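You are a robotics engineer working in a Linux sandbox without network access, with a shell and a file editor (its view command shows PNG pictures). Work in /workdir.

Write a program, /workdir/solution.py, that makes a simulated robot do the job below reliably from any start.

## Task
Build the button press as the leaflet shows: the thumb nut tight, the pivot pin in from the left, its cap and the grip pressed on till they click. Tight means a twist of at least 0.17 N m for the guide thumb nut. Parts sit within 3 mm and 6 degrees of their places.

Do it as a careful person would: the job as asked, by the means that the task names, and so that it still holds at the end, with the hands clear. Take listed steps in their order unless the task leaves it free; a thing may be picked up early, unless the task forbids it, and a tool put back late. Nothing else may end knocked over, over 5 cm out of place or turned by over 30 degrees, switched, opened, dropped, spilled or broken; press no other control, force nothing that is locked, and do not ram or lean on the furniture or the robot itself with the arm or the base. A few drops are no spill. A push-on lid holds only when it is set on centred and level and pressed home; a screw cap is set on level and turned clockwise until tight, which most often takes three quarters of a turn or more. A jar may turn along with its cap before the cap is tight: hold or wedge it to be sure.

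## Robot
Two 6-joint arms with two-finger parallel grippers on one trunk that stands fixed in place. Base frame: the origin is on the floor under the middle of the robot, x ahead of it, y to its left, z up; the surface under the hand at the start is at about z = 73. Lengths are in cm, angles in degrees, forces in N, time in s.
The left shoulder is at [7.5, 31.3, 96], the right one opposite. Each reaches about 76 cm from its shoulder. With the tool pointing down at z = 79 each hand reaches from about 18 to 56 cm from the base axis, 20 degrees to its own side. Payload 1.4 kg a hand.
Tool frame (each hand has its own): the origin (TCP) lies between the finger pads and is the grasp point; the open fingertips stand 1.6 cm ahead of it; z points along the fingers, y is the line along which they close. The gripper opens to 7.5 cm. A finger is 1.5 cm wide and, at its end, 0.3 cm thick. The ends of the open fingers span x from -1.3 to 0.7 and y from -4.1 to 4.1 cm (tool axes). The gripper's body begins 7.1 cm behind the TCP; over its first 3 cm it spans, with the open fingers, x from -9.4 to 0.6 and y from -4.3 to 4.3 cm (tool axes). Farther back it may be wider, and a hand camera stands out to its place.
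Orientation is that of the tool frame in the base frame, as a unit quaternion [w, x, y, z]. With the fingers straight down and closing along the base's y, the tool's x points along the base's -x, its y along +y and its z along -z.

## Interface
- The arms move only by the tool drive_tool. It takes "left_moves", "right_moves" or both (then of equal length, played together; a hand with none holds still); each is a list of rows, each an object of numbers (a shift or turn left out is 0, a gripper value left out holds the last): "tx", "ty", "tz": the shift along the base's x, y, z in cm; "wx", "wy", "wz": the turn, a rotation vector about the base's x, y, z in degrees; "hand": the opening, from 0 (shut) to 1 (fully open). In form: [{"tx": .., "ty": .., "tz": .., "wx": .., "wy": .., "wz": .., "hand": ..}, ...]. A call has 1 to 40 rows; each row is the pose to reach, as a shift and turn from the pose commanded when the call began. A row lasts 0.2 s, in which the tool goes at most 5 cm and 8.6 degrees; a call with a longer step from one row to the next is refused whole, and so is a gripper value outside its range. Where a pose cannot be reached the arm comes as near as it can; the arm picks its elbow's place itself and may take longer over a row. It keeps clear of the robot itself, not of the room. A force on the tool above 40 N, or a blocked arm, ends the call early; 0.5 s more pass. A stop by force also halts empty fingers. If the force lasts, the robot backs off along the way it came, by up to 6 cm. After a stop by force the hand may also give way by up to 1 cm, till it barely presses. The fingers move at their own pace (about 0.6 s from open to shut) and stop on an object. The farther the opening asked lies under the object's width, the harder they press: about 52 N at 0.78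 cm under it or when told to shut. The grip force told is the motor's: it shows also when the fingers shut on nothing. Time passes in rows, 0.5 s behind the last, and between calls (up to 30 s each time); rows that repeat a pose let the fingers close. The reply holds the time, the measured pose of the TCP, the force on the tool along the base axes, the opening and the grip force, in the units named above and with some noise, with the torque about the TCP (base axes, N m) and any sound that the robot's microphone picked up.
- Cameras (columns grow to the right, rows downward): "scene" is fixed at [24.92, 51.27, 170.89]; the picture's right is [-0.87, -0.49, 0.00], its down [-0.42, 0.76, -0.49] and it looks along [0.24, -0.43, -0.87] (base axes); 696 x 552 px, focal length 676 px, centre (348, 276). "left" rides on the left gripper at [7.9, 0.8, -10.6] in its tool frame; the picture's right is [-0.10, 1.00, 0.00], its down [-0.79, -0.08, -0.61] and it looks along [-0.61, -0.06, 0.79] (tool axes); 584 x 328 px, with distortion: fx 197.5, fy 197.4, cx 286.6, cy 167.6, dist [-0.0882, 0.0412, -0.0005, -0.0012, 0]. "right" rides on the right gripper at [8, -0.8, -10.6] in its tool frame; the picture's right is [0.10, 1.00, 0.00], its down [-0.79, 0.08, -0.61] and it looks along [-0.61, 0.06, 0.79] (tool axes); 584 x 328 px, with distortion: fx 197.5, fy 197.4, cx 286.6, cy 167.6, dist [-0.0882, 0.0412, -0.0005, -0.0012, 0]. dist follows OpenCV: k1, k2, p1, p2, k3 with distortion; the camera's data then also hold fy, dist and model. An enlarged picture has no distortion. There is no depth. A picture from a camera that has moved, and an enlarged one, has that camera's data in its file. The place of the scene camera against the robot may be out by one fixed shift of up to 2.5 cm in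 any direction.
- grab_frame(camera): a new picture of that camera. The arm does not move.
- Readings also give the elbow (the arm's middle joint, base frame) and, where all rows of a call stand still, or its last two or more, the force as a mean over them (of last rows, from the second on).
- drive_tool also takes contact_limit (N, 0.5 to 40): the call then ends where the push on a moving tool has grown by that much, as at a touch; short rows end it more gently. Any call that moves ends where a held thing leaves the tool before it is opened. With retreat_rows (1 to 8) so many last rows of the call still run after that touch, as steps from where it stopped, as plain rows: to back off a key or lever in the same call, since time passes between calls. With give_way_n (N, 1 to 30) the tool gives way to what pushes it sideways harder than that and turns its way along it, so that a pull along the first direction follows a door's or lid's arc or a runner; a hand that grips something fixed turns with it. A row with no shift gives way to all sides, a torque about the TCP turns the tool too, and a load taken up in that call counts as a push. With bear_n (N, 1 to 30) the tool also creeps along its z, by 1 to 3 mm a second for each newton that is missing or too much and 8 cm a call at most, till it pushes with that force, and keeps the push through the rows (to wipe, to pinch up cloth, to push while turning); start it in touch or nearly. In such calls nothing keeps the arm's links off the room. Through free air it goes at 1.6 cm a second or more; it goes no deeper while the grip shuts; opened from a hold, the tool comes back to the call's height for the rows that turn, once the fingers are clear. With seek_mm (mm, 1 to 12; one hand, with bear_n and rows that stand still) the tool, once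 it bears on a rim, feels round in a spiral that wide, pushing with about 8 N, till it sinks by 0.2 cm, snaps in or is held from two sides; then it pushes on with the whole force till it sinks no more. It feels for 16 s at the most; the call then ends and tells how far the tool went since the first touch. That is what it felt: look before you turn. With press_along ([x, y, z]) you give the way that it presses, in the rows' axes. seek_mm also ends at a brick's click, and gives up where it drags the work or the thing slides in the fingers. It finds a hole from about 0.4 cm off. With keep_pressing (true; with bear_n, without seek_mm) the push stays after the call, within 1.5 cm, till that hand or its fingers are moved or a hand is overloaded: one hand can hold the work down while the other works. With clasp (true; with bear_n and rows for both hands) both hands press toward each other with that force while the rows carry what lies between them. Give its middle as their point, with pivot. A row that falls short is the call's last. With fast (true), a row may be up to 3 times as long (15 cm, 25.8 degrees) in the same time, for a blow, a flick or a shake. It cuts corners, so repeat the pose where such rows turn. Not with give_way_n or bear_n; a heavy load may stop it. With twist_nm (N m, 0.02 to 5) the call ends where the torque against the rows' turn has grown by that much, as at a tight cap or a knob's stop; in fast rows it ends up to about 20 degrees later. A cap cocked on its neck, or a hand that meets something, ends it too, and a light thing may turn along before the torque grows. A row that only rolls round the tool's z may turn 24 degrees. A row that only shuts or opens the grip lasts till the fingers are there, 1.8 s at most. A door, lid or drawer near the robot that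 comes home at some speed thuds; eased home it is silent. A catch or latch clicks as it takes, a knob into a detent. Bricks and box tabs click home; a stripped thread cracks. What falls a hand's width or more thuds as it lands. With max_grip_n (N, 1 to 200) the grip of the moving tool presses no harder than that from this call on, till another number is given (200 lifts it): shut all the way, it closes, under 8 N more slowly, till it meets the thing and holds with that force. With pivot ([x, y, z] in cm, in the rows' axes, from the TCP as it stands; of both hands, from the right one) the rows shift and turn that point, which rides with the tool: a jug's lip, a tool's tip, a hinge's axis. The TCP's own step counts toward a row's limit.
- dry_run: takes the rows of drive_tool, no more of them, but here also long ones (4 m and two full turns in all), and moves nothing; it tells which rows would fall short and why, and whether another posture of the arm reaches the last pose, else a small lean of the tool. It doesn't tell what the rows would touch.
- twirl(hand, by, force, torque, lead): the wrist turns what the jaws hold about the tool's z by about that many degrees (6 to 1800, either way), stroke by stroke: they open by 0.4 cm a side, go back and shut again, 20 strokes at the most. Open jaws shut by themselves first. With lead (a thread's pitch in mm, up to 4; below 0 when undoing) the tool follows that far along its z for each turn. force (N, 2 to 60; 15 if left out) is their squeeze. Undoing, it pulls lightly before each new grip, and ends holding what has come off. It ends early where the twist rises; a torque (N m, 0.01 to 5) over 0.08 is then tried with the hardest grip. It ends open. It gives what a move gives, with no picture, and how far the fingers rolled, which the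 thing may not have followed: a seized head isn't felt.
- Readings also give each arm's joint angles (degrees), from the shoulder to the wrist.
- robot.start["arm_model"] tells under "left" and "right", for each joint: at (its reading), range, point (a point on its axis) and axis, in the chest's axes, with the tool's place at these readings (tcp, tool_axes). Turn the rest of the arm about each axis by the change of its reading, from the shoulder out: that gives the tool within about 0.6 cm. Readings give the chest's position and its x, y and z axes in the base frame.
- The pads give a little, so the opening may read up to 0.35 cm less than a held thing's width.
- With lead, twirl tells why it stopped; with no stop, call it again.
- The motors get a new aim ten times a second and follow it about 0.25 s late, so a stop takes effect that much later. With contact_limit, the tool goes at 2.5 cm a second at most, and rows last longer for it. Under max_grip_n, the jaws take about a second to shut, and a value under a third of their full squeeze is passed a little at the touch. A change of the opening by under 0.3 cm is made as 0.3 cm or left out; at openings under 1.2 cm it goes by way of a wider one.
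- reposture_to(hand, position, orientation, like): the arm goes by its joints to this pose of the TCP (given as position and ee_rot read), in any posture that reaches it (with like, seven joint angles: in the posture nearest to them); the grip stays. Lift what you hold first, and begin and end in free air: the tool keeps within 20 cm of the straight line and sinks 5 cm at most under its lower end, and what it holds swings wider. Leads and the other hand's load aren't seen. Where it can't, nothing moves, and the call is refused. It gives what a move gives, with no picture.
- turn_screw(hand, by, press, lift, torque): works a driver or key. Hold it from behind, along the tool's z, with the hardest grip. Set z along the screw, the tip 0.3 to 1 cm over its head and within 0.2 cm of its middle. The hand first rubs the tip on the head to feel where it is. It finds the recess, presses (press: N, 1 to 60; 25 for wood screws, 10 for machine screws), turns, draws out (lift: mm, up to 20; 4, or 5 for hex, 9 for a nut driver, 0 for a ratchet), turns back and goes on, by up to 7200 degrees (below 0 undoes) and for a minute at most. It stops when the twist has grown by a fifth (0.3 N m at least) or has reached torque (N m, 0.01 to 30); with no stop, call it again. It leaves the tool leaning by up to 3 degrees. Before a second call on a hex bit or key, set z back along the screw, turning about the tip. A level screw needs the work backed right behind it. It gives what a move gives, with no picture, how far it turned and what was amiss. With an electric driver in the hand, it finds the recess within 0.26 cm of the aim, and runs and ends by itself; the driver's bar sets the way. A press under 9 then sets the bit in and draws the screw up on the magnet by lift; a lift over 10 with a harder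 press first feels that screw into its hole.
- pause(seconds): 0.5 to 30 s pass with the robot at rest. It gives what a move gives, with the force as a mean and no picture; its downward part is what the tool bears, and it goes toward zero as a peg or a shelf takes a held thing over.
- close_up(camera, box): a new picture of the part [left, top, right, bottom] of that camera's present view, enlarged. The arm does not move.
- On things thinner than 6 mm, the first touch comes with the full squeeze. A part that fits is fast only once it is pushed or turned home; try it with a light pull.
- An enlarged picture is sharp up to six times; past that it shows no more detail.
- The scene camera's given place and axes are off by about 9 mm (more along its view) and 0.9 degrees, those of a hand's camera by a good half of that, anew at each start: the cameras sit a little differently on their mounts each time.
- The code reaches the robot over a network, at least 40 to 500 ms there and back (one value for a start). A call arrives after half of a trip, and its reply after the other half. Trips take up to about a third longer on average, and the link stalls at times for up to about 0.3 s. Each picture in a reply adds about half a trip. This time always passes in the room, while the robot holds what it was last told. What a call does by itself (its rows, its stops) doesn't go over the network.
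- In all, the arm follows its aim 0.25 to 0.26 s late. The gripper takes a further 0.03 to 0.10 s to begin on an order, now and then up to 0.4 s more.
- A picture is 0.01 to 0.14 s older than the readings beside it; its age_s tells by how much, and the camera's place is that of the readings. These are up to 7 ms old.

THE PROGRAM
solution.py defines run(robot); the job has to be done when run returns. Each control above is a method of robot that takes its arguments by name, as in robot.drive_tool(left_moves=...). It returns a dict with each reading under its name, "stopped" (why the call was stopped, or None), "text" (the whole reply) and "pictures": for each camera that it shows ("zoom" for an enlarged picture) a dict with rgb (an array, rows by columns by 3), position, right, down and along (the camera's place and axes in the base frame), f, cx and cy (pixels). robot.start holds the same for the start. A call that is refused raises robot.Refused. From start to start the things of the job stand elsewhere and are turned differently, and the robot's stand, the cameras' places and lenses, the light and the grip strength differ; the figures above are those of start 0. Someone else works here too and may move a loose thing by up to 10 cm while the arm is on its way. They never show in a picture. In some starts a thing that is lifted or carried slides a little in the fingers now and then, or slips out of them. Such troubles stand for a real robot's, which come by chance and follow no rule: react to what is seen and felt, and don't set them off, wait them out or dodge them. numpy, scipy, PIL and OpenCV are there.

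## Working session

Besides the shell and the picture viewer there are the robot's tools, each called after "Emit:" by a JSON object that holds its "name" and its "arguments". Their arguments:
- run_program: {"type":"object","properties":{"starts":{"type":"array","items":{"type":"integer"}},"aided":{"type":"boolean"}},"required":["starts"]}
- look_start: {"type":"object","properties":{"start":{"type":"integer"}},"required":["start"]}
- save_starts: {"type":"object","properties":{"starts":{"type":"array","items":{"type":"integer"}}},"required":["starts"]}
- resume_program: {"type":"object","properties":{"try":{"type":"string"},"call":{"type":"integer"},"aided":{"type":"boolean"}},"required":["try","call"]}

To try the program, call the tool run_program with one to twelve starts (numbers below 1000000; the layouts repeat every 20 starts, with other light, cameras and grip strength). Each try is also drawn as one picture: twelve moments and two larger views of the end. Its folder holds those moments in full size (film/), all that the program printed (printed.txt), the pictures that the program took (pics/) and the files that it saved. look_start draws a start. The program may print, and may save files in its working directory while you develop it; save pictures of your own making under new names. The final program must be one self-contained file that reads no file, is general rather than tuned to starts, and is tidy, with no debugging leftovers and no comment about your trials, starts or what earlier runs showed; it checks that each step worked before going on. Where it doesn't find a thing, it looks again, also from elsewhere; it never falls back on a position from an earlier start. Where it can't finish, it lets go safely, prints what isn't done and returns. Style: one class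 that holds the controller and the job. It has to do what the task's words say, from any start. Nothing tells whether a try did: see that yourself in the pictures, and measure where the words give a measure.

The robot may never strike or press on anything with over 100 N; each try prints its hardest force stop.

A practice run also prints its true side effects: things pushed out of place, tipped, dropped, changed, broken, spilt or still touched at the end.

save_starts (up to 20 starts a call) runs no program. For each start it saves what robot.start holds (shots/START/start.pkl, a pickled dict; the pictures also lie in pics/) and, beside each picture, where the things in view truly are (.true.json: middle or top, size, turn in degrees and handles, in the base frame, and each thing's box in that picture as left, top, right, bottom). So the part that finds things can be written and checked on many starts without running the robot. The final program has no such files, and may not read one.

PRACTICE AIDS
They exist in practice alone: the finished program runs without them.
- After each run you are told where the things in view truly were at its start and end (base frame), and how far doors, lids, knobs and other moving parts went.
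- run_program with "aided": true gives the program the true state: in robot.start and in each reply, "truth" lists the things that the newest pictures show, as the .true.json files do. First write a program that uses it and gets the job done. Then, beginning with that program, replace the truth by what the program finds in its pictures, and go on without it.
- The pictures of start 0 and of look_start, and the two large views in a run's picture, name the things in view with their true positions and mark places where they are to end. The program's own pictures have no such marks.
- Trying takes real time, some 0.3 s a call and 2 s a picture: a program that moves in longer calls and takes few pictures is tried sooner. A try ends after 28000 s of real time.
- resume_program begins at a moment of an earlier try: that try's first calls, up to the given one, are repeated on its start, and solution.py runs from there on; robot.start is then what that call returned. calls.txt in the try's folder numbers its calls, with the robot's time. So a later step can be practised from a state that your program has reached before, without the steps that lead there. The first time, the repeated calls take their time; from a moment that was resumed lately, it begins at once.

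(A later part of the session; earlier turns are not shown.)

```bash
cd /workdir; cat src/b_vision.py src/c_things.py
```

```text
# ---------------------------------------------------------------- shapes, as the cameras see them
# A shape holds points on its edges (with their direction), cones (whose outline depends on the view)
# and convex solids (which hide what lies behind them).

FACES = 14
NOTHING = dict(edges=np.zeros((0, 6)), cones=np.zeros((0, 9)), solids=np.zeros((0, FACES + 2, 4)))


def join(*shapes):
    return {k: np.concatenate([NOTHING[k]] + [s[k] for s in shapes if k in s]) for k in NOTHING}


def moved(T, shape):
    edges, cones, solids = join(shape).values()
    R = T[:3, :3].T
    normals = solids[..., :3] @ R
    return dict(edges=np.c_[apply(T, edges[:, :3]), edges[:, 3:] @ R],
                cones=np.c_[apply(T, cones[:, :3]), cones[:, 3:6] @ R, cones[:, 6:]],
                solids=np.concatenate([normals, solids[..., 3:] + (normals @ T[:3, 3])[..., None]], -1))


def wire(points, step=.25):
    points, edges = np.array(points, float), []
        n = max(1, round(np.linalg.norm(b - a) / step))
        edges.append(np.c_[a + (np.arange(n)[:, None] + .5) / n * (b - a), np.tile(unit(b - a), (n, 1))])
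    return dict(edges=np.vstack(edges))


def ring(radius, at, axis=Z, step=.12):
    a = np.linspace(0, 2 * np.pi, max(16, round(2 * np.pi * radius / step)), endpoint=False)
    edges = np.c_[radius * np.cos(a), radius * np.sin(a), 0 * a, -np.sin(a), np.cos(a), 0 * a]
    return moved(along(axis, at), dict(edges=edges))


def solid(planes):
    planes = np.array(planes, float)
    planes /= np.linalg.norm(planes[:, :3], axis=1)[:, None]
    return dict(solids=planes[np.arange(FACES + 2) % len(planes)][None])


def hull(points):
    return solid(np.unique(ConvexHull(points).equations.round(4), axis=0) * [1, 1, 1, -1])


def block(x, y, z):
    return solid([(-1, 0, 0, -x[0]), (1, 0, 0, x[1]), (0, -1, 0, -y[0]), (0, 1, 0, y[1]), (0, 0, -1, -z[0]), (0, 0, 1, z[1])])


def loop(x, y, z):
    return [(x[0], y[0], z), (x[1], y[0], z), (x[1], y[1], z), (x[0], y[1], z), (x[0], y[0], z)]


def brick(x, y, z, step=.25):
    low, high = loop(x, y, z[0]), loop(x, y, z[1])
    return join(block(x, y, z), wire(low, step), wire(high, step), *[wire(pair, step) for pair in zip(low[:4], high)])


def rod(a, b, radius):
    a, b = np.array(a, float), np.array(b, float)
    return dict(cones=np.r_[a, unit(b - a), radius, radius, np.linalg.norm(b - a)][None])


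def lathe(profile, at=(0, 0, 0), axis=Z):
    """A turned shape from (radius, height) pairs."""
    shapes = [ring(r, (0, 0, z)) for r, z in profile]
    inset = np.cos(np.pi / FACES)
    for (r0, z0), (r1, z1) in zip(profile, profile[1:]):
        if z1 > z0:
            slope = (r1 - r0) / (z1 - z0)
            sides = [(np.cos(a), np.sin(a), -slope * inset, (r0 - slope * z0) * inset)
                     for a in np.arange(FACES) * 2 * np.pi / FACES]
            shapes += [dict(cones=np.array([[0, 0, z0, 0, 0, 1, r0, r1, z1 - z0]])),
                       solid(sides + [(0, 0, -1, -z0), (0, 0, 1, z1)])]
    return moved(along(axis, at), join(*shapes))


def shadow_of(boxes):
    """Boxes as a shape that only hides."""
    return join(*[moved(b.pose, block(*np.c_[-b.half, b.half])) for b in boxes])


def hidden(points, eye, solids, grow=-.015):
    """Which points have a solid between them and the eye."""
    if not len(solids) or not len(points):
        return np.zeros(len(points), bool)
    normals, points = np.float32(solids[..., :3].reshape(-1, 3).T), np.float32(points)
    room = np.float32(solids[..., 3].ravel() + grow) - points @ normals
    rate = (np.float32(eye) - points) @ normals
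    t = (room / np.where(np.abs(rate) < 1e-9, np.float32(1e-9), rate)).reshape(len(points), len(solids), -1)
    entering = rate.reshape(t.shape) <= -1e-9
    return (np.where(entering, t, 0).max(2) < np.where(entering, 1, t).min(2)).any(1)


def contour(shape, eye):
    """Edge points of a shape, with the outlines of its cones as the eye sees them."""
    edges = [shape['edges']]
    for cone in shape['cones']:
        foot, axis, (r0, r1, height) = cone[:3], cone[3:6], cone[6:]
        rise = (eye - foot) @ axis
        side = eye - foot - axis * rise
        cos = (r0 + (r1 - r0) / height * rise) / max(np.linalg.norm(side), 1e-9)
        if abs(cos) < 1:
            f = np.linspace(0, 1, 2 * max(1, round(height / (.1 if height < 3 else .25))) + 1)[1::2, None]
            side = unit(side)
            across = np.sqrt(1 - cos ** 2) * np.cross(axis, side)
            for out in (side * cos + across, side * cos - across):
                line = axis * height + out * (r1 - r0)
                edges.append(np.c_[foot + out * r0 + f * line, np.tile(unit(line), (len(f), 1))])
    return np.vstack(edges)


# ---------------------------------------------------------------- matching shapes to pictures
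# A view is a dict: the picture, its gradients, the lens, the camera's pose and the cover that may hide things.

Match = namedtuple('Match', 'pose score count information')


def make_view(picture, camera):
    rgb = np.asarray(picture['rgb'])
    image = cv2.GaussianBlur(np.log(rgb.astype(np.float32) + 25), (0, 0), 1.)
    gx, gy = cv2.Sobel(image, -1, 1, 0, scale=1 / 8), cv2.Sobel(image, -1, 0, 1, scale=1 / 8)
    total = np.ones((1, 3), np.float32)
    tensor = cv2.merge([cv2.transform(product, total) for product in (gx * gx, gx * gy, gy * gy)])
    grain = np.sqrt(np.percentile(tensor[::3, ::3, 0] + tensor[::3, ::3, 2], 40))
    return dict(rgb=rgb, tensor=tensor, grain=max(.002, 1.5 * float(grain)), camera=camera, cover=NOTHING, maps={},
                f=picture['f'], centre=np.array([picture['cx'], picture['cy']]) - .5, size=np.array(rgb.shape[1::-1]))


def project(view, points):
    seen = apply(inverse(view['camera']), points)
    return view['centre'] + view['f'] * seen[..., :2] / np.maximum(seen[..., 2:], .5)


def on_level(view, pixels, z):
    """Where the rays through pixels meet the height z."""
    pixels = np.asarray(pixels, float)
    rays = np.concatenate([(pixels - view['centre']) / view['f'], np.ones(pixels.shape[:-1] + (1,))], -1)
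    rays, eye = rays @ view['camera'][:3, :3].T, view['camera'][:3, 3]
    return eye + rays * (z - eye[2]) / np.minimum(rays[..., 2:], -1e-3)


def in_view(view, points, border=3):
    uv = project(view, points)
    ahead = (points - view['camera'][:3, 3]) @ view['camera'][:3, 2] > 2
    return ahead & ((uv > border) & (uv < view['size'] - 1 - border)).all(-1)


def outline(shape, T, view, border=3):
    """The edge points of a shape at T that the view shows."""
    eye = apply(inverse(T), view['camera'][:3, 3])
    edges = contour(shape, eye)
    edges = edges[in_view(view, apply(T, edges[:, :3]), border)]
    edges = edges[np.abs((unit(eye - edges[:, :3]) * edges[:, 3:]).sum(1)) < .97]
    edges = edges[~hidden(edges[:, :3], eye, shape['solids'])]
    return edges[~hidden(apply(T, edges[:, :3]), view['camera'][:3, 3], view['cover']['solids'], .03)]


def pixels_of(view, T, edges):
    """Pixels of edge points and the normals there."""
    uv = project(view, apply(T, edges[:, :3]))
    tangent = unit(project(view, apply(T, edges[:, :3] + .01 * edges[:, 3:])) - uv)
    return uv, np.c_[-tangent[:, 1], tangent[:, 0]]


def contrast(tensor, nx, ny):
    across = tensor[..., 0] * nx * nx + 2 * tensor[..., 1] * nx * ny + tensor[..., 2] * ny * ny
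    return np.sqrt(np.maximum(3 * across - 2 * (tensor[..., 0] + tensor[..., 2]), 0))


def strength(view, value):
    value = np.maximum(value - .7 * view['grain'], 0)
    return value / (value + 2.5 * view['grain'])


def crossings(view, uv, normals, reach):
    """Offsets and strengths of the picture's edges along each normal."""
    steps = np.arange(-reach - 1, reach + 2.)
    grid = np.float32(uv[:, None] + normals[:, None] * steps[:, None])
    tangent = np.float32(normals[:, None, ::-1] * [1, -1])
    tensor = sum(cv2.remap(view['tensor'], grid + k * tangent, None, cv2.INTER_LINEAR) for k in (-2, 0, 2)) / 3
    value = contrast(tensor, normals[:, :1], normals[:, 1:])
    before, here, after = value[:, :-2], value[:, 1:-1], value[:, 2:]
    peak = (here >= before) & (here > after)
    fine = .5 * (before - after) / np.minimum(before - 2 * here + after, -1e-9)
    return steps[1:-1] + np.where(peak, fine, 0), np.where(peak, strength(view, here), 0)


def fit(shape, T, view, trust, widths=(4, 2, 1)):
    """Draws a shape's edges onto those of the view; trust is the information of the pose T, in its own axes."""
    prior = T
    for width in widths:
        edges = outline(shape, T, view)
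        if not len(edges):
            return Match(T, 0., 0, np.zeros((6, 6)))
        points, (uv, normals) = edges[:, :3], pixels_of(view, T, edges)
        offsets, strengths = crossings(view, uv, normals, int(2.5 * width + 2))
        for _ in range(4):
            M = inverse(view['camera']) @ T
            seen = apply(M, points)
            errors = offsets - ((project(view, apply(T, points)) - uv) * normals).sum(1)[:, None]
            likeness = strengths * np.exp(-.5 * (errors / width) ** 2)
            best = np.arange(len(points)), likeness.argmax(1)
            J = (np.c_[normals, -(normals * seen[:, :2]).sum(1) / seen[:, 2]] * view['f'] / seen[:, 2:]) @ M[:3, :3]
            J = np.c_[J, np.radians(np.cross(points, J))]
            weight = .3 * likeness[best] / width ** 2
            information = J.T @ (J * weight[:, None])
            T = nudge(T, np.linalg.solve(information + trust, J.T @ (weight * errors[best]) - trust @ between(prior, T)))
    return Match(T, float(likeness[best].mean()), len(points), information)


def trust_of(*spread):
    return np.diag(1 / np.array(spread, float) ** 2)


def edge_maps(view, cell):
    """Edge strength in eight directions, pooled over cells of that many pixels."""
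    if cell not in view['maps']:
        maps = [strength(view, contrast(view['tensor'], np.float32(np.cos(a)), np.float32(np.sin(a))))
                for a in np.arange(8) * np.pi / 8]
        view['maps'][cell] = [cv2.dilate(m, np.ones((cell + 1, cell + 1), np.uint8))[::cell, ::cell] for m in maps]
    return view['maps'][cell]


def sweep(shape, T, view, reach, cell):
    """Scores of the shape's outline when it is slid over the picture by up to reach pixels."""
    edges = outline(shape, T, view, -(reach // 2))
    edges, n = edges[::len(edges) // 200 + 1], reach // cell
    total = np.zeros((2 * n + 1, 2 * n + 1), np.float32)
    if len(edges) < 10:
        return total
    uv, normals = pixels_of(view, T, edges)
    maps = edge_maps(view, cell)
    rows, columns = maps[0].shape
    for (x, y), k in zip(np.round(uv / cell).astype(int), np.round(heading(normals) / 22.5).astype(int) % 8):
        x0, x1, y0, y1 = max(x - n, 0), min(x + n + 1, columns), max(y - n, 0), min(y + n + 1, rows)
        if x1 > x0 and y1 > y0:
            total[y0 - y + n:y1 - y + n, x0 - x + n:x1 - x + n] += maps[k][y0:y1, x0:x1]
    return total / len(edges)


def search(shape, poses, view, reach, trust, middle, level=False, cell=2, tries=4):
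    """The best fit from several poses, each slid by up to reach cm across the view (with level: over the table)."""
    seeds = []
    for T in poses:
        centre = apply(T, middle)
        depth = max(apply(inverse(view['camera']), centre)[2], 3.)
        scores = sweep(shape, T, view, int(min(reach * view['f'] / depth, 300)) + cell, cell)
        peaks = np.argwhere((scores == cv2.dilate(scores, np.ones((5, 5)))) & (scores > .75 * scores.max()))
        for y, x in peaks[np.argsort(-scores[tuple(peaks.T)])[:tries]]:
            slide = (np.array([x, y]) - len(scores) // 2) * cell
            step = (on_level(view, project(view, centre) + slide, centre[2]) - centre if level
                    else view['camera'][:3, :2] @ slide * depth / view['f'])
            seeds.append((scores[y, x], shift(step) @ T))
    seeds.sort(key=lambda seed: -seed[0])
    fits = [fit(shape, T, view, trust, (1.5 * cell, 2, 1)) for _, T in seeds[:tries]]
    return max(fits, key=lambda match: match.score, default=Match(poses[0], 0., 0, np.zeros((6, 6))))


# ---------------------------------------------------------------- the press and its parts
# Frame axes: origin on the table under the ram, x to the right and y to the back of the press.

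TABLE, TABLE_FRONT = 73., 30.
WOOD = (-9, 12.5), (-6, 14.5), (.38, 3.5)
PLATE = (-4.5, 10), (-3.5, 13), (3.5, 5.7)
ARM = (-1.95, 1.95), (-2.1, 7.37), (14.5, 17.5)
CHEEK = (.89, 1.95), (3.62, 7.37), (17.5, 24.2)
STOP = (-.89, .89), (4.35, 7.37), (17.5, 21.73)
COLUMN = (-1.95, 1.95), (7.25, 12.5), (5.7, 17.5)
PIVOT = np.array([0, 5.5, 22.87])
STUD = np.array([6.64, 0, 7.85])
DOWEL = np.array([8.83, 0, 6.68])
FRAME_MIDDLE = np.array([1.75, 4.25, 0])


def frame_shape():
    (_, side), (nose, _), (under, top) = ARM
    (slot, _), (front, back), (_, crown) = CHEEK
    deck, (near, far) = PLATE[2][1], COLUMN[1]
    shapes = [brick(*PLATE), block(*np.array(WOOD) + [.06, -.06]), block(*ARM), block(*STOP),
              wire([(-side, front, top), (-side, nose, top), (side, nose, top), (side, front, top)]),
              wire([(-side, near - .5, under), (-side, nose, under), (side, nose, under), (side, near - .5, under)]),
              wire(loop(*STOP[:2], STOP[2][1])), ring(1.04, (0, 0, top)), ring(.64, (0, 0, deck)),
              hull([(x, y, z) for x in (.1 - side, side - .1) for y, z in
                    [(near + .1, deck), (far - .1, deck), (far - .5, 13.5), (9.8, top - .7), (near + .1, top)]])]
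    shapes += [lathe([(r, deck), (r, at[2])], (at[0], 0, 0)) for r, at in ((.27, STUD), (.3, DOWEL))]
    for s in (-1, 1):
        x = sorted((s * slot, s * side))
        shapes += [block(x, *CHEEK[1:]), wire(loop(x, CHEEK[1], crown)),
                   wire([(s * side, nose, under), (s * side, nose, top)]),
                   wire([(x[0], front, crown), (x[0], front, top), (x[1], front, top), (x[1], front, crown)]),
                   wire([(s * side, back, top), (s * side, back, crown)]),
                   wire([(s * slot, back, STOP[2][1]), (s * slot, back, crown)]),
                   ring(.44, PIVOT + s * side * X, X), ring(.44, PIVOT + s * slot * X, X),
                   rod((s * (side - .5), near + .5, deck + .5), (s * (side - .5), near + .5, 12), .5)]
    x, y, z = np.array(WOOD) + [.3, -.3]
    for level in z:
        corners = loop(x, y, level)
        shapes += [rod(a, b, .3) for a, b in zip(corners, corners[1:])]
    return join(*shapes)


FRAME_SHAPE = frame_shape()
FRAME_BOXES = [box_of(*WOOD), box_of(*PLATE), box_of(*ARM), box_of(*COLUMN), box_of(ARM[0], *CHEEK[1:]),
               post(.3, (5.7, STUD[2]), STUD[0]), post(.3, (5.7, DOWEL[2]), DOWEL[0])]

# A part's origin is its leading end: it goes to its seat along its own -z, the last depth cm inside something.
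# width is what the fingers close on, and the fingertips stay above hold (in the part's z).
Part = namedtuple('Part', 'shape boxes height width hold seat depth spins')


def turned_part(profile, rings, posts, width, hold, seat, depth):
    shape = join(lathe(profile), *[ring(r, (0, 0, z)) for r, z in rings])
    return Part(shape, [post(r, z) for r, *z in posts], profile[-1][1], width, (0, 0, hold), seat, depth, None)


PARTS = {
    'die': turned_part([(.6, 0), (.6, 1.1), (1.2, 1.1), (1.2, 2.47), (1.05, 2.7)], [(.85, 2.71)],
                       [(.6, 0, 1.1), (1.2, 1.1, 2.7)], 2.4, 1.35, shift(0, 0, 4.6), 1.1),
    'guide': Part(join(brick((-3.8, 3.1), (-2.2, 2.2), (0, .54), .15), brick((-3.8, -3.09), (-2.2, 2.2), (.54, 2.16), .15),
                       ring(.38, (0, 0, .54)), ring(.38, (2.2, 0, .54))),
                  [box_of((-3.8, 3.1), (-2.2, 2.2), (0, .54)), box_of((-3.8, -3.09), (-2.2, 2.2), (0, 2.16))],
                  2.16, 4.4, (-3.35, 0, .3), shift(STUD[0], 0, 5.7), 2.15, (0, 180)),
    'nut': turned_part([(.64, 0), (.64, .75), (1.265, .75), (1.265, 1.8), (1.17, 1.9)], [(.43, 1.91)],
                       [(.64, 0, .75), (1.265, .75, 1.9)], 2.53, .65, shift(STUD[0], 0, 6.24), 1.61),
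    'bush': turned_part([(.9, 0), (.99, .1), (.99, 2.88), (1.4, 2.88), (1.4, 3.51), (1.325, 3.6)], [(.85, 3.61)],
                        [(1, 0, 2.88), (1.4, 2.88, 3.6)], 2.8, 2.2, shift(0, 0, 14.62), 2.88),
    'spring': turned_part([(1.09, .1), (1.09, 2.4)], [(.84, 2.41)], [(1.1, 0, 2.4)], 2.2, .6, shift(0, 0, 18.22), 0.),
    'ram': turned_part([(.54, 0), (.695, .2), (.695, 9), (1.3, 9), (1.3, 9.88), (1.2, 10)], [],
                       [(.7, 0, 9), (1.3, 9, 10)], 2.6, 8.5, shift(0, 0, 11.62), 9.),
    'lever': Part(join(brick((-.8, .8), (-7.76, 1.8), (0, 2), .2), ring(.46, (.8, 0, 1), X), ring(.46, (-.8, 0, 1), X),
                       lathe([(.49, 7.76), (.49, 16.83), (.36, 17)], (0, 0, 1), -Y)),
                  [box_of((-.8, .8), (-7.76, 1.8), (0, 2)), box_of((-.5, .5), (-17, -7.76), (.5, 1.5))],
                  2., 1.6, (0, -5.2, .45), shift(0, PIVOT[1], 21.8), 2.4, (90, -90)),
    'pin': turned_part([(.32, 0), (.4, .1), (.4, 5), (1.01, 5), (1.01, 6.29), (.9, 6.4)], [],
                       [(.4, 0, 5), (1.01, 5, 6.4)], 2.02, 5.15, along(-X, PIVOT + 3.05 * X), 5.),
    'cap': turned_part([(1.01, 0), (1.01, 1), (1, 1.45), (.8, 1.7)], [], [(1.01, 0, 1.7)],
                       2.02, .3, along(X, PIVOT + 1.95 * X), 1.1),
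    'grip': turned_part([(1.09, 0), (1.09, 4.03), (1.5, 4.86), (1.65, 5.54), (1.39, 6.61), (.58, 7.2)], [(.63, -.01)],
                        [(1.09, 0, 4.2), (1.6, 4.2, 7.2)], 2.18, 1.9, along(-Y, PIVOT - 13 * Y), 4.)}

TILT = dict(die=-30, guide=-25, nut=0, pin=20, cap=20, grip=-45)  # liked between the tool's z and the part's -z
LIFT = dict(die=2., pin=3.3)  # out of the die block
RELEASE = dict(bush=.9, nut=1.6)  # height over the seat at which the fingers open
SQUEEZE = dict(spring=10)
ENTRY = dict(die=(.2, 10), guide=(.1, -6), nut=(.1, -8), bush=(.3, 10), ram=(.05, 3), lever=(.25, 10), pin=(.12, 10),
             cap=(.12, -10), grip=(.15, -8))  # cm short of the middle and degrees of lean with which a part first touches
ENTERED = dict(nut=.3, cap=.3)
REST_TURNS = dict(guide=range(0, 360, 45), lever=range(-60, 61, 30), grip=range(-60, 61, 30))
DETOUR = 2.  # cost of setting a part down on the way

BLOCK_SIZE = (-8.5, 8.5), (-3, 3), (0, 3.2)


def finger_shape(gap):
    """The fingers and their rail as solids, in tool axes."""
    tip, knee, root = FINGER[[0, 4, -1]]
    return join(*[hull([(x, side * (gap / 2 + y), z) for z, low, thick in ends for x in (low, FINGER_EDGE) for y in (0, thick)])
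                  for side in (-1, 1) for ends in ((tip, knee), (knee, root))], block((-9.4, .6), (-4.3, 4.3), (-10, -7)))


def finger_edges(gap):
    """The fingers' outline as their own camera sees it."""
    lines = [([(.65, .308, 1.4), (.65, .761, -1.114), (.65, 2.082, -4.25)], .15), ([(.65, .06, 1.6), (.65, .26, 1.6)], .03),
             ([(-.548, 0, 1.4), (-1.829, .011, 0), (-4.49, .192, -3)], .15)]
    return join(*[wire((np.array(line) + gap / 2 * Y) * [1, side, 1], step) for side in (-1, 1) for line, step in lines])


def grasp_poses(name, tilts, spins):
    """Tool poses in a part's axes: tilted from its -z toward the heading spin."""
    part, lean = PARTS[name], np.sin(np.radians(tilts))
    R = tool_axes(spins, tilts)
    tip = (np.array(part.hold) + .62 * np.abs(lean)[..., None] * Z
           + .7 * lean[..., None] * turn(2, spins)[..., 0])
    return pose(R, tip - 1.6 * R[..., 2])


TILTS = np.arange(-135, 136, 5.)


def grasp_table(name):
    """A part's grasps by kind; grasps of one kind differ only by a turn that leaves the part the same."""
    spins = PARTS[name].spins
    grasps = grasp_poses(name, *np.meshgrid(TILTS, np.arange(-180, 180, 10.) if spins is None else spins, indexing='ij'))
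    return grasps if spins is None else grasps.reshape(-1, 1, 4, 4)


GRASPS = {name: grasp_table(name) for name in PARTS}


def corners_of(boxes):
    signs = np.array([(x, y, z) for x in (-1, 1) for y in (-1, 0, 1) for z in (-1, 1)])
    return np.vstack([apply(box.pose, signs * box.half) for box in boxes])


def middle_of(name):
    corners = corners_of(PARTS[name].boxes)
    return (corners.min(0) + corners.max(0)) / 2


def size_of(name):
    return np.ptp(corners_of(PARTS[name].boxes), axis=0).max()


def resting(name, R):
    """The part's pose when it rests on the table with its middle over the origin, turned about the upright by R."""
    T = pose(turn(0, 84), (0, 0, 1.09)) if name == 'grip' else np.eye(4)
    return pose(R) @ shift(-apply(T, middle_of(name)) * [1, 1, 0]) @ T


def swung(T, middle, degrees):
    """The pose turned about the upright through a point of it."""
    centre = apply(T, middle)
    return shift(centre) @ pose(turn(2, degrees)) @ shift(-centre) @ T


def level_trust(T, cm, degrees):
    """Trust in the pose of a thing that rests on something level."""
    R = np.kron(np.eye(2), T[:3, :3])
    return R.T @ trust_of(cm, cm, .12, .3, .3, degrees) @ R


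class Trouble(Exception):
    """A step did not work."""


class Lost(Trouble):
    """A thing is not where it was."""
```

```bash
cd /workdir; sed -n 1,330p src/d_core.py
```

```text
# ---------------------------------------------------------------- the controller and the job

# What the pictures teach, in blocks of six numbers: each arm's joint offsets, backlash, passing play,
# camera mount and the place of its load, then the scene camera's place and the frame's place.
BLOCKS = {name: slice(6 * i, 6 * i + 6) for i, name in enumerate(
    [f'{hand} {kind}' for hand in SIDE for kind in ('joints', 'backlash', 'play', 'mount', 'load')] + ['scene', 'frame'])}
PLAY = .13
LOOSE = trust_of(1.5, 1.5, 1.5, 4, 4, 4)


class PressBuilder:
    def __init__(self, robot):
        self.robot = robot
        self.state = np.zeros(6 * len(BLOCKS))
        arm = [1, 1, 1, 2.5, 2.5, 3] + [.1] * 6 + [PLAY] * 6 + [.4, .4, .4, .5, .5, .5] + [0] * 6
        self.spread = np.diag(np.array(arm * 2 + [1.5, 1.5, 2, 1, 1, 1] + [5, 5, .2, .1, .1, 10]) ** 2)
        self.read, self.gap, self.reply = {}, {}, None
        self.flank = {hand: np.zeros(6) for hand in SIDE}
        self.note(robot.start)
        self.aim = {hand: forward(hand, q) for hand, q in self.read.items()}
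        self.lag = {hand: np.array([[-.45, -.9, -.6, -.5, -.55, -.3], [.45, .7, .5, .6, .55, .3]]) for hand in SIDE}
        self.lens = robot.start['pictures']
        self.mounts = {hand: inverse(self.aim[hand]) @ self.told_camera(self.lens[hand]) for hand in SIDE}
        self.frame_anchor = None
        self.loose = {}
        self.seated = {}
        self.held = {}
        self.fixtures = []
        self.random = np.random.default_rng(0)

    # ------------------------------------------------------------ readings and estimates

    def note(self, reply):
        """Takes in the readings of a reply."""
        self.reply = reply
        for hand in SIDE:
            if hand + '_position' in reply:
                R = Rotation.from_quat(np.roll(reply[hand + '_ee_rot'], -1)).as_matrix()
                self.note_pose(hand, pose(R, reply[hand + '_position']))
                self.gap[hand] = reply[hand + '_finger_gap']
        return reply

    def note_pose(self, hand, T):
        q = joints_for(hand, T)[0]
        kept = np.exp(-np.maximum(np.abs(q - self.read.get(hand, q)) - .08, 0) / 3)
        play = BLOCKS[hand + ' play']
        self.state[play] *= kept
        self.spread[play] *= kept[:, None]
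        self.spread[:, play] *= kept
        self.spread[play, play] += np.diag(PLAY ** 2 * (1 - kept ** 2))
        self.read[hand] = q

    @staticmethod
    def told_camera(picture):
        axes = np.array([picture['right'], picture['down'], picture['along']]).T
        return pose(Rotation.from_matrix(axes).as_matrix(), picture['position'])

    def note_flanks(self, hand):
        """Works out on which side of its backlash each joint's torque holds it."""
        q = self.read[hand]
        lead = joints_for(hand, self.aim[hand])[0] - q - self.lag[hand].mean(0)
        torque = STIFFNESS * np.radians(lead + give(hand, q, (-3.8, 0, -10), 7.5 * Z)) + [0, 5, 4, 0, 0, 0]
        self.flank[hand] = np.tanh(torque / .25)

    def offsets(self, hand):
        return self.state[BLOCKS[hand + ' joints']]

    def joints(self, hand, state=None):
        """The true joint angles."""
        state = self.state if state is None else state
        offsets, backlash, play = (state[..., BLOCKS[f'{hand} {kind}']] for kind in ('joints', 'backlash', 'play'))
        return self.read[hand] + offsets + play - (.2 + backlash) * self.flank[hand]

    def lead(self, hand):
        """By how much each joint's aim leads it."""
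        return joints_for(hand, self.aim[hand])[0] + self.offsets(hand) - self.joints(hand)

    def tool(self, hand):
        return forward(hand, self.joints(hand))

    def mount(self, hand, state=None):
        return nudge(self.mounts[hand], (self.state if state is None else state)[..., BLOCKS[hand + ' mount']])

    def camera(self, name, state=None):
        state = self.state if state is None else state
        if name == 'scene':
            return nudge(self.told_camera(self.lens[name]), state[..., BLOCKS[name]])
        return forward(name, self.joints(name, state)) @ self.mount(name, state)

    def frame(self, state=None):
        return nudge(self.frame_anchor, (self.state if state is None else state)[..., BLOCKS['frame']])

    def unsettle_frame(self, cm, degrees, guess=None):
        """Allows for the frame having slid or turned on the table."""
        block = BLOCKS['frame']
        if guess is not None:
            slid = between(self.frame(), guess)
            self.frame_anchor = self.frame() @ pose(turn(2, slid[5]), [slid[0], slid[1], 0])
            self.state[block] = 0
        self.spread[block, block] += np.diag([cm, cm, 0, 0, 0, degrees]) ** 2

    def learn(self, predict, seen, information, floor):
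        """Kalman update from a pose seen by a camera; a pose that is too surprising is refused."""
        noise = np.linalg.inv(information + .01 * LOOSE) + floor
        state, steps = self.state.copy(), .01 * np.r_[np.zeros((1, len(self.state))), np.eye(len(self.state))]
        for _ in range(3):
            errors = between(seen, predict(state + steps))
            J = (errors[1:] - errors[0]).T / .01
            surprise = J @ (state - self.state) - errors[0]
            weight = np.linalg.inv(J @ self.spread @ J.T + noise)
            gain = self.spread @ J.T @ weight
            state = self.state + gain @ surprise
        if surprise @ weight @ surprise > 45:
            return False
        rest = np.eye(len(state)) - gain @ J
        self.state, self.spread = state, rest @ self.spread @ rest.T + gain @ noise @ gain.T
        return True

    def load(self, hand, state=None):
        """The pose of the part in a hand."""
        state = self.state if state is None else state
        return nudge(self.camera(hand, state) @ self.held[hand][1], state[..., BLOCKS[hand + ' load']])

    def in_hand(self, hand):
        """The held part's pose in tool axes."""
        return inverse(self.tool(hand)) @ self.load(hand)

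    def slip(self, hand, cm, degrees):
        """Covariance of a slip of the held part between the fingers."""
        pinch, lever = np.array(PARTS[self.held[hand][0]].hold) + .7 * Z, np.eye(6)
        lever[:3, 3:] = np.radians(np.cross(pinch, np.eye(3))).T
        J = lever @ np.kron(np.eye(2), self.in_hand(hand)[:3, :3].T) * [cm, .25 * cm, cm, .35 * degrees, degrees, .35 * degrees]
        return J @ J.T

    def unsettle_load(self, hand, cm, degrees):
        block = BLOCKS[hand + ' load']
        self.spread[block, block] += self.slip(hand, cm, degrees)

    def note_load(self, hand, name, T):
        """Starts the estimate of a part that the fingers have closed on at T."""
        block, P = BLOCKS[hand + ' load'], inverse(self.tool(hand)) @ T
        self.held[hand] = name, inverse(self.mount(hand)) @ shift(-apply(P, PARTS[name].hold) * Y) @ P
        self.state[block] = self.spread[block] = self.spread[:, block] = 0
        self.unsettle_load(hand, .2, 1.5)

    def place_of(self, name):
        """Where a part is now."""
        for hand, (held, _) in self.held.items():
            if held == name:
                return self.load(hand)
        return self.frame() @ self.seated[name] if name in self.seated else self.loose[name]

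    # ------------------------------------------------------------ pictures

    def look(self, name, point=None, radius=0.):
        """A view of that camera, enlarged so that it shows about radius cm around the point."""
        lens = self.lens[name]
        size = np.array(lens['rgb'].shape[1::-1])
        middle = half = size / 2
        if point is not None:
            seen = apply(inverse(self.camera(name)), point)
            seen[2] = max(seen[2], 3.)
            ray = seen[:2] / seen[2]
            k1, k2 = lens.get('dist', (0, 0))[:2]
            squared = min(ray @ ray, 2.)
            half = size / 2 * np.clip(2 * lens['f'] * radius / seen[2] / size[1], 1 / 6, 1)
            middle = [lens['cx'], lens['cy']] + lens['f'] * ray * (1 + k1 * squared + k2 * squared ** 2)
            middle = np.clip(middle, half, size - half)
        box = [int(round(edge)) for edge in np.r_[middle - half, middle + half]]
        picture = self.note(self.robot.close_up(camera=name, box=box))['pictures']['zoom']
        if name in SIDE:
            self.note_pose(name, self.told_camera(picture) @ inverse(self.mounts[name]))
        return dict(make_view(picture, self.camera(name)), name=name)

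    def cover(self, camera, without=()):
        """What may hide things from a camera."""
        shapes = [moved(self.tool(hand), finger_shape(self.gap[hand])) for hand in SIDE]
        shapes += [shadow_of(self.arm_boxes(hand)[1:]) for hand in SIDE if hand != camera]
        known = [*self.seated, *self.loose, *(name for name, _ in self.held.values())]
        shapes += [moved(self.place_of(name), PARTS[name].shape) for name in known if name in PARTS and name not in without]
        if 'frame' not in without:
            shapes.append(moved(self.frame(), FRAME_SHAPE))
        return join(*shapes)

    def covered(self, view, *without):
        return dict(view, camera=self.camera(view['name']), cover=self.cover(view['name'], without))

    def see_frame(self, view, reach=0.):
        """Corrects the estimates from the frame's edges in a view; reach is how far off they may be."""
        name, T, view = view['name'], self.frame(), self.covered(view, 'frame')
        match = fit(FRAME_SHAPE, T, view, LOOSE, (7, 4, 2, 1))
        if reach or match.score < .4:
            eye = view['camera']
            rolled = [eye @ pose(turn(2, a)) @ inverse(eye) @ T for a in (0, -2.5, 2.5, -5, 5)]
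            found = search(FRAME_SHAPE, rolled, view, max(reach, 1.2), LOOSE, (0, 3, 14), cell=3, tries=5)
            match = max(match, found, key=lambda m: m.score)
        if match.score < .36 or match.count < 60:
            return False
        measured = inverse(view['camera']) @ match.pose
        for _ in range(2):
            if self.learn(lambda state: inverse(self.camera(name, state)) @ self.frame(state), measured,
                          match.information, np.diag([.01, .01, .01, .03, .03, .03]) ** 2):
                return True
            if match.score < .45:
                break
            self.unsettle_frame(.7, 3)
        return False

    def see_fingers(self, hand):
        """Corrects the hand camera's mount from a view of the fingers."""
        view = self.look(hand, apply(self.tool(hand), (0, 0, -.5)), 3.6)
        guesses = [shift(view['camera'][:3, 2] * depth) @ self.tool(hand) for depth in (0, -.6, .6)]
        match = search(finger_edges(self.gap[hand]), guesses, view, 1.2, trust_of(.5, .5, .5, .6, .6, .6), (0, 0, 0), cell=4)
        return match.score > .6 and self.learn(lambda state: inverse(self.mount(hand, state)), inverse(view['camera']) @ match.pose,
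                                                match.information, np.diag([.03, .02, .03, .15, .15, .15]) ** 2)

    # ------------------------------------------------------------ free room

    def arm_boxes(self, hand):
        T, shoulder, elbow, cuff, wrist = chain(hand, self.joints(hand))
        side, wide = SIDE[hand], self.gap[hand] / 2
        boxes = [box_of((-2.5, .7), (-wide - .8, wide + .8), (-1.4, 1.6)), box_of((-6, .7), (-wide - 2, wide + 2), (-4, -1.4)),
                 box_of((-9.4, .7), (-max(4.3, wide + 3.3), max(4.3, wide + 3.3)), (-10.1, -4)), post(3.4, (-21, -10), -4.4),
                 box_of((7.3, 10.1), (.8 * side - 1.4, .8 * side + 1.4), (-13.1, -10.3)), box_of((-1, 8), (-1, 1), (-13, -11.8))]
        motor = arm_balls(hand, self.joints(hand))[-1]
        return boxes_at(T, boxes) + [bar(shoulder, elbow, 4.3), bar(elbow, cuff, 4.3), bar(cuff, wrist, 3.6), bar(wrist, motor, 3.3)]

    def obstacles(self, hand, without=()):
        """Boxes around all that this hand must not touch."""
        level = self.frame()[2, 3]
        boxes = [box_of((0, 120), (-120, 120), (level - 20, level)), box_of((-30, 16), (-22, 22), (50, 102)), *self.fixtures]
        if 'frame' not in without:
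            boxes += boxes_at(self.frame(), FRAME_BOXES)
        if 'arm' not in without:
            boxes += self.arm_boxes(OTHER[hand])
        for name in [*self.seated, *self.loose]:
            if name not in without:
                boxes += boxes_at(self.place_of(name), PARTS[name].boxes if name in PARTS else [box_of(*BLOCK_SIZE)])
        return boxes

    def load_balls(self, hand):
        """Balls along the part that a hand holds."""
        if hand not in self.held:
            return np.zeros((0, 5))
        rows = []
        for box in boxes_at(self.in_hand(hand), PARTS[self.held[hand][0]].boxes):
            radius = box.half.min()
            spans = [np.linspace(radius - half, half - radius, 1 + int(2 * half / max(radius, 1)) * (half > radius)) for half in box.half]
            rows += [(*p, radius, .3) for p in apply(box.pose, np.stack(np.meshgrid(*spans), -1).reshape(-1, 3))]
        return np.array(rows)

    def room(self, hand, q, gap, boxes, loaded=False):
        """Spare room at joint angles: as a share of what is ample for close work, and in cm."""
        balls = hand_balls(hand, gap)
        if loaded:
            balls = np.r_[balls, self.load_balls(hand)]
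        links = arm_balls(hand, q)
        points = apply(forward(hand, q), balls[:, :3])
        spare = distance(np.concatenate([points, links], -2), boxes) - np.r_[balls[:, 3], [LINK_RADIUS] * links.shape[-2]]
        share = (spare / np.r_[balls[:, 4], [1.5] * links.shape[-2]]).min(-1)
        camera = points[..., len(hand_balls(hand, gap)) - 1, None, :]
        own = np.linalg.norm(links[..., :6, :] - camera, axis=-1).min(-1) - 6
        return np.minimum(share, own), np.minimum(spare.min(-1), 3 * own)

    def spare_angle(self, hand, q):
        q = q - self.offsets(hand)
        return np.minimum(np.minimum(q - LOWEST, HIGHEST - q).min(-1), (q[..., 2] - ELBOW_BEND - 18) / 2)

    def reach(self, hand, T):
        """Joint angles for true tool poses, and the degrees that are spare."""
        q, spare = joints_for(hand, T)
        return q, np.where(spare < -10, spare, self.spare_angle(hand, q))

    def way_out(self, hand, q, gap, boxes):
        """A short straight way from close work to free air."""
        T = forward(hand, q)
        share, cm = self.room(hand, q, gap, boxes, True)
        if cm > 2:
            return q[None]
        back = -T[:3, 2]
        flat = unit(back * [1, 1, 0])
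        ways = unit([back, Z, back + Z, flat + .3 * Z, flat, back + .6 * T[:3, 0], back - .6 * T[:3, 0], -X + .3 * Z, -X + Z])
        qs, spare = self.reach(hand, shift(ways[:, None] * np.arange(15)[:, None]) @ T)
        shares, cms = self.room(hand, qs, gap, boxes, True)
        good = np.minimum.accumulate(np.minimum(spare - min(1, spare[0, 0]), shares - min(.1, share - .2)), 1) >= 0
        worth = np.where(good, np.minimum(cms, 2.2) + np.minimum.accumulate(np.minimum(shares, 1), 1) - .03 * np.arange(15), -99)
        way, steps = np.unravel_index(worth.argmax(), worth.shape)
        return qs[way, :steps + 1]

    def route(self, hand, start, goal, gap, boxes):
        """Corners of a way through free air between two postures."""
        ends = self.room(hand, np.array([start, goal]), gap, boxes, True)[1]

        def free(a, b):
            qs = np.linspace(a, b, 3 + int(np.abs((b - a) * [1, 1, 1, .6, .5, .3]).sum() / 3.5))
            apart = [np.abs(qs - end).max(1) for end in (start, goal)]
            need = np.minimum(3., np.minimum(ends[0] - .25 + .08 * apart[0], ends[1] - .25 + .08 * apart[1]))
            return all((self.room(hand, qs[k::3], gap, boxes, True)[1] > need[k::3]).all() for k in range(3))

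        if free(start, goal):
            return [start, goal]
        trees = [[[start]], [[goal]]]
        for width in (8, 15, 22, 30, 40, 50):
            vias = start + self.random.random((70, 1)) * (goal - start) + self.random.normal(size=(70, 6)) * width * [.6, .8, 1, 1, 1, 1]
            vias[:, 1] -= .6 * width
            vias = vias[(self.spare_angle(hand, vias) > 3) & (np.abs(vias[:, 0]) < 100)]
            vias = vias[self.room(hand, vias, gap, boxes, True)[1] > 3.5]
            for via in sorted(vias, key=lambda v: np.linalg.norm(v - start) + np.linalg.norm(v - goal))[:20]:
                ways = []
                for tree in trees:
                    near = sorted(tree[1:], key=lambda way: np.linalg.norm(way[-1] - via))[:2]
                    way = next((way + [via] for way in tree[:1] + near if free(way[-1], via)), None)
                    if way:
                        tree.append(way)
                        ways.append(way)
                if len(ways) == 2:
                    return ways[0] + ways[1][-2::-1]
        raise Trouble(f'no free way for the {hand} hand')

    # ------------------------------------------------------------ motion

    def drive(self, aims, gaps=None, **options):
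        """Plays aims (for each hand, poses as the motors read them) and gaps as rows; tells whether all were played."""
        count = len(next(iter(aims.values())))
        paths, sources = {hand: [] for hand in aims}, []
        for i in range(count):
            steps = {hand: (paths[hand][-1] if i else self.aim[hand], aims[hand][i]) for hand in aims}
            sizes = np.array([np.linalg.norm(between(*step).reshape(2, 3), axis=1) for step in steps.values()])
            sources += [i] * (1 + int((sizes / [4.8, 8.3]).max()))
            for hand, step in steps.items():
```

```bash
cd /workdir; sed -n 331,520p src/d_core.py
```

```text
                paths[hand] += list(blend(*step, sources.count(i)))
        for first in range(0, len(sources), 40):
            moves, chunk = {}, slice(first, first + 40)
            for hand, path in paths.items():
                rows, origin = np.array(path[chunk]), self.aim[hand]
                values = np.c_[rows[:, :3, 3] - origin[:3, 3], rotvec(rows[:, :3, :3] @ origin[:3, :3].T)]
                if gaps and hand in gaps:
                    values = np.c_[values, np.clip(np.broadcast_to(gaps[hand], count)[sources[chunk]] / FULL_GAP, 0, 1)]
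                moves[hand + '_moves'] = [dict(zip(('tx', 'ty', 'tz', 'wx', 'wy', 'wz', 'hand'), row)) for row in values.tolist()]
            reply = self.note(self.robot.drive_tool(**moves, **options))
            for hand, path in paths.items():
                self.aim[hand] = forward(hand, self.read[hand]) if reply['stopped'] else path[chunk][-1]
                self.note_flanks(hand)
            if reply['stopped']:
                return False
        return True

    def aims_for(self, hand, qs):
        """Joint aims that lead the joints through qs by as much as their friction holds them back."""
        at = self.joints(hand) - self.offsets(hand)
        aim = at + self.lag[hand].mean(0)
        aims, ways = [], np.zeros(6)
        for q in qs - self.offsets(hand):
            going = np.abs(q - at) > .06
            ways = np.where(going, np.sign(q - at), ways)
            at = np.where(going, q, at)
            aim = np.where(going, at + np.where(ways > 0, self.lag[hand][1], self.lag[hand][0]), aim)
            aims.append(np.clip(aim, LOWEST - 1, HIGHEST + 1))
        return np.array(aims), ways

    def follow(self, hand, qs, gap=None, free=True, **options):
        """Goes through joint angles, a row each; in free air it learns how far the joints lag."""
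        before = self.joints(hand)
        aims, ways = self.aims_for(hand, qs)
        done = self.drive({hand: forward(hand, aims)}, None if gap is None else {hand: gap}, **options)
        if done and free:
            lag, lead = self.lag[hand], self.lead(hand)
            for j in np.flatnonzero(ways):
                edge = int(ways[j] > 0)
                stuck = abs(self.joints(hand)[j] - before[j]) < .12 and len(qs) < 3
                change = np.clip(lead[j] - lag[edge, j], -.6, .6)
                lag[:, j] += change * np.where(np.arange(2) == edge, .5, 0 if stuck else .2)
                lag[1 - edge, j] = lag[edge, j] - ways[j] * np.clip(lag[1, j] - lag[0, j], .3, 3)
            np.clip(lag, -2.5, 2.5, lag)
        return done

    @staticmethod
    def paced(hand, corners, speed=1.):
        """Rows along a way through joint angles, starting and ending gently."""
        dense = np.vstack([np.linspace(a, b, 30) for a, b in zip(corners, corners[1:])])
        T = forward(hand, dense)
        steps = between(T[:-1], T[1:]).reshape(-1, 2, 3)
        length = np.r_[0, np.cumsum((np.linalg.norm(steps, axis=2) / [4.4, 7.6]).max(1) + 1e-9)] / speed
        count = int(np.ceil(length[-1] + 1.2))
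        pace = np.minimum(np.minimum(np.arange(count) + 1, count - np.arange(count)) * .4, 1)
        marks = np.cumsum(pace) / pace.sum() * length[-1]
        return np.array([np.interp(marks, length, column) for column in dense.T]).T

    def travel(self, hand, goal, gap=None, without=()):
        """Goes to a posture around all obstacles, and sets the fingers' gap on the way."""
        boxes = self.obstacles(hand, without)
        for _ in range(3):
            out = self.way_out(hand, self.joints(hand), self.gap[hand], boxes)
            into = self.way_out(hand, goal, self.gap[hand] if gap is None else gap, boxes)[::-1]
            corners = self.route(hand, out[-1], into[0], max(self.gap[hand], gap or 0), boxes)
            first = self.paced(hand, out, .4) if len(out) > 1 else out[:0]
            rest = np.vstack([self.paced(hand, corners)] + ([self.paced(hand, into, .3)] if len(into) > 1 else []))
            if gap is None or not len(first):
                done = self.follow(hand, np.r_[first, rest], gap)
            else:
                done = self.follow(hand, first) and self.follow(hand, rest, gap)
            if done:
                return
            self.check_load(hand)
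        raise Trouble(f'the {hand} hand was stopped on its way')

    def check_load(self, hand):
        if hand in self.held and self.gap[hand] < PARTS[self.held[hand][0]].width - .7:
            raise Trouble(f'the {self.held.pop(hand)[0]} slipped out of the {hand} hand')

    def slide(self, hand, T, step=.8, gap=None, free=True, **options):
        """Moves the tool straight to a pose."""
        here = self.tool(hand)
        size = np.linalg.norm(between(here, T).reshape(2, 3), axis=1) / [step, 4 * step]
        return self.follow(hand, joints_for(hand, blend(here, T, 1 + int(size.max())))[0], gap, free, **options)

    def settle(self, hand, T, point=(0, 0, 0), axis=None, within=.06, tries=4):
        """Corrects the joints till a point of the tool is where the pose T has it; along axis it may be further off."""
        weight = np.diag([1 / within] * 3 + [1 / .9] * 3)
        if axis is not None:
            weight[:3, :3] -= .65 * np.outer(axis, axis) / within
        for attempt in range(tries + 1):
            q, here = self.joints(hand), self.tool(hand)
            error = weight @ np.r_[apply(T, point) - apply(here, point), rotvec(T[:3, :3] @ here[:3, :3].T)]
            if max(np.linalg.norm(error[:3]), np.linalg.norm(error[3:])) < 1 or attempt == tries:
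                return np.linalg.norm(error[:3]) * within
            J = weight @ jacobian(hand, q, point)
            choices = []
            for pattern in range(1, 64):
                used = (pattern >> np.arange(6)) & 1 > 0
                step = np.zeros(6)
                step[used] = np.linalg.lstsq(J[:, used], error, rcond=1e-3)[0]
                if np.abs(step[used]).min() > .17:
                    choices.append((np.sum((error - J @ step) ** 2) + .13 ** 2 * np.sum(J[:, used] ** 2), step))
            if choices:
                self.follow(hand, (q + min(choices, key=lambda choice: choice[0])[1])[None])

    def push(self, hand, T, point, forces, torque=(0, 0, 0), **options):
        """Aims at the tool pose T while a point of the tool pushes with the forces, a row each."""
        return self.drive({hand: self.pushing(hand, T, point, forces, torque)}, **options)

    def pushing(self, hand, T, point, forces, torque=(0, 0, 0)):
        qs = np.broadcast_to(joints_for(hand, T)[0], (len(forces), 6))
        rest = self.lag[hand].mean(0) - self.offsets(hand)
        aims = [q + rest + give(hand, q, point, force, torque) for q, force in zip(qs, forces)]
        return forward(hand, np.clip(aims, LOWEST, HIGHEST))

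    def force(self, hand, point=(0, 0, 0)):
        """The force with which a point of the tool pushes, as the joints' lag tells it."""
        q, lag, (low, high) = self.read[hand], self.lead(hand), self.lag[hand]
        per_newton = np.array([give(hand, q, point, axis) for axis in np.eye(3)]).T / (high - low)[:, None]
        return np.linalg.lstsq(per_newton, (lag - (low + high) / 2) / (high - low), rcond=None)[0]

    def wrench(self, hand, point=(0, 0, 0)):
        """The force and the torque (N m) about a point of the tool that the joints' lag tells of."""
        J = jacobian(hand, self.read[hand], point)
        J[:3] = np.degrees(J[:3]) / 100
        low, high = self.lag[hand]
        lag = np.radians(self.lead(hand) - (low + high) / 2)
        scale = np.array([5, 5, 5, .6, .6, .6])
        A = (J * scale[:, None]).T / STIFFNESS[:, None] / np.radians(.5)
        return scale * np.linalg.solve(A.T @ A + np.eye(6), A.T @ lag / np.radians(.5))

    def set_gap(self, hand, gap, **options):
        self.drive({hand: self.aim[hand][None]}, {hand: gap}, **options)

    def park(self, hand):
        """Folds an arm away to its side."""
        self.travel(hand, np.array([50. * SIDE[hand], -55, 135, 45, 0, 0]))

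    # ------------------------------------------------------------ viewpoints

    def viewpoints(self, hand, point, distances, count=400, without=()):
        """Postures in free air from which the hand's camera looks at a point."""
        draw = self.random.uniform
        R = tool_axes(heading(point - arm_base(hand)) + draw(-70, 70, count), draw(-5, 75, count), draw(-90, 90, count))
        eye = (pose(R) @ self.mount(hand))[:, :3]
        sight = unit(eye[..., 2] - .25 * eye[..., 1])
        q, spare = self.reach(hand, pose(R, point - sight * draw(*distances, (count, 1)) - eye[..., 3]))
        q = q[spare > 5]
        return q[self.room(hand, q, self.gap[hand], self.obstacles(hand, without), True)[1] > 3]

    def calibrate(self, hand, count=5):
        """Learns an arm's errors from views of its fingers and of the frame."""
        centre = apply(self.frame(), (0, 4, 13))
        choices = self.viewpoints(hand, centre, (23, 32), 900)
        choices = choices[forward(hand, choices)[:, 2, 3] > TABLE + 19]
        taken, good, mounted = [], 0, False
        while good < count:
            if len(taken) > 2 * count or not len(choices):
                raise Trouble(f'the {hand} camera does not see the frame')
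            near = np.abs(choices - self.joints(hand)).max(1)
            novel = np.min([np.linalg.norm((choices - q) * [2, 1, 1, 1, 1.3, .8], axis=1) for q in taken], 0) if taken else 0
            taken.append(choices[np.argmax(novel - .5 * near)])
            self.travel(hand, taken[-1], 5.)
            mounted = mounted or self.see_fingers(hand)
            good += self.see_frame(self.look(hand, centre, 13), 4. if good < 2 else 0.)


    def watch(self, hand, point, marks):
        """Puts the free hand where its camera sees a point and some marks near it across this hand's line of sight."""
        helper = OTHER[hand]
        solids, line = self.cover(helper, [name for name, _ in self.held.values()])['solids'], point - self.camera(hand)[:3, 3]

        def worth(q):
            eye = (forward(helper, q) @ self.mount(helper))[:3, 3]
            seen = 1 - hidden(marks, eye, solids).mean()
            return 3 * seen + np.sin(np.radians(angle(point - eye, line))) - np.linalg.norm(point - eye) / 30

        here = apply(inverse(self.camera(helper)), point)
        if np.abs(here[:2] / here[2] + [0, .3]).max() < .4 and here[2] > 0 and worth(self.joints(helper)) > 2.9:
            return True
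        choices = self.viewpoints(helper, point, (16, 27), 700)
        choices = choices[self.room(helper, choices, self.gap[helper], self.arm_boxes(hand), True)[1] > 4][:60]
        for q in sorted(choices, key=lambda q: np.abs(q - self.joints(helper)).max() / 300 - worth(q))[:1]:
            self.travel(helper, q, None if helper in self.held else 6.)
        return len(choices) > 0
```

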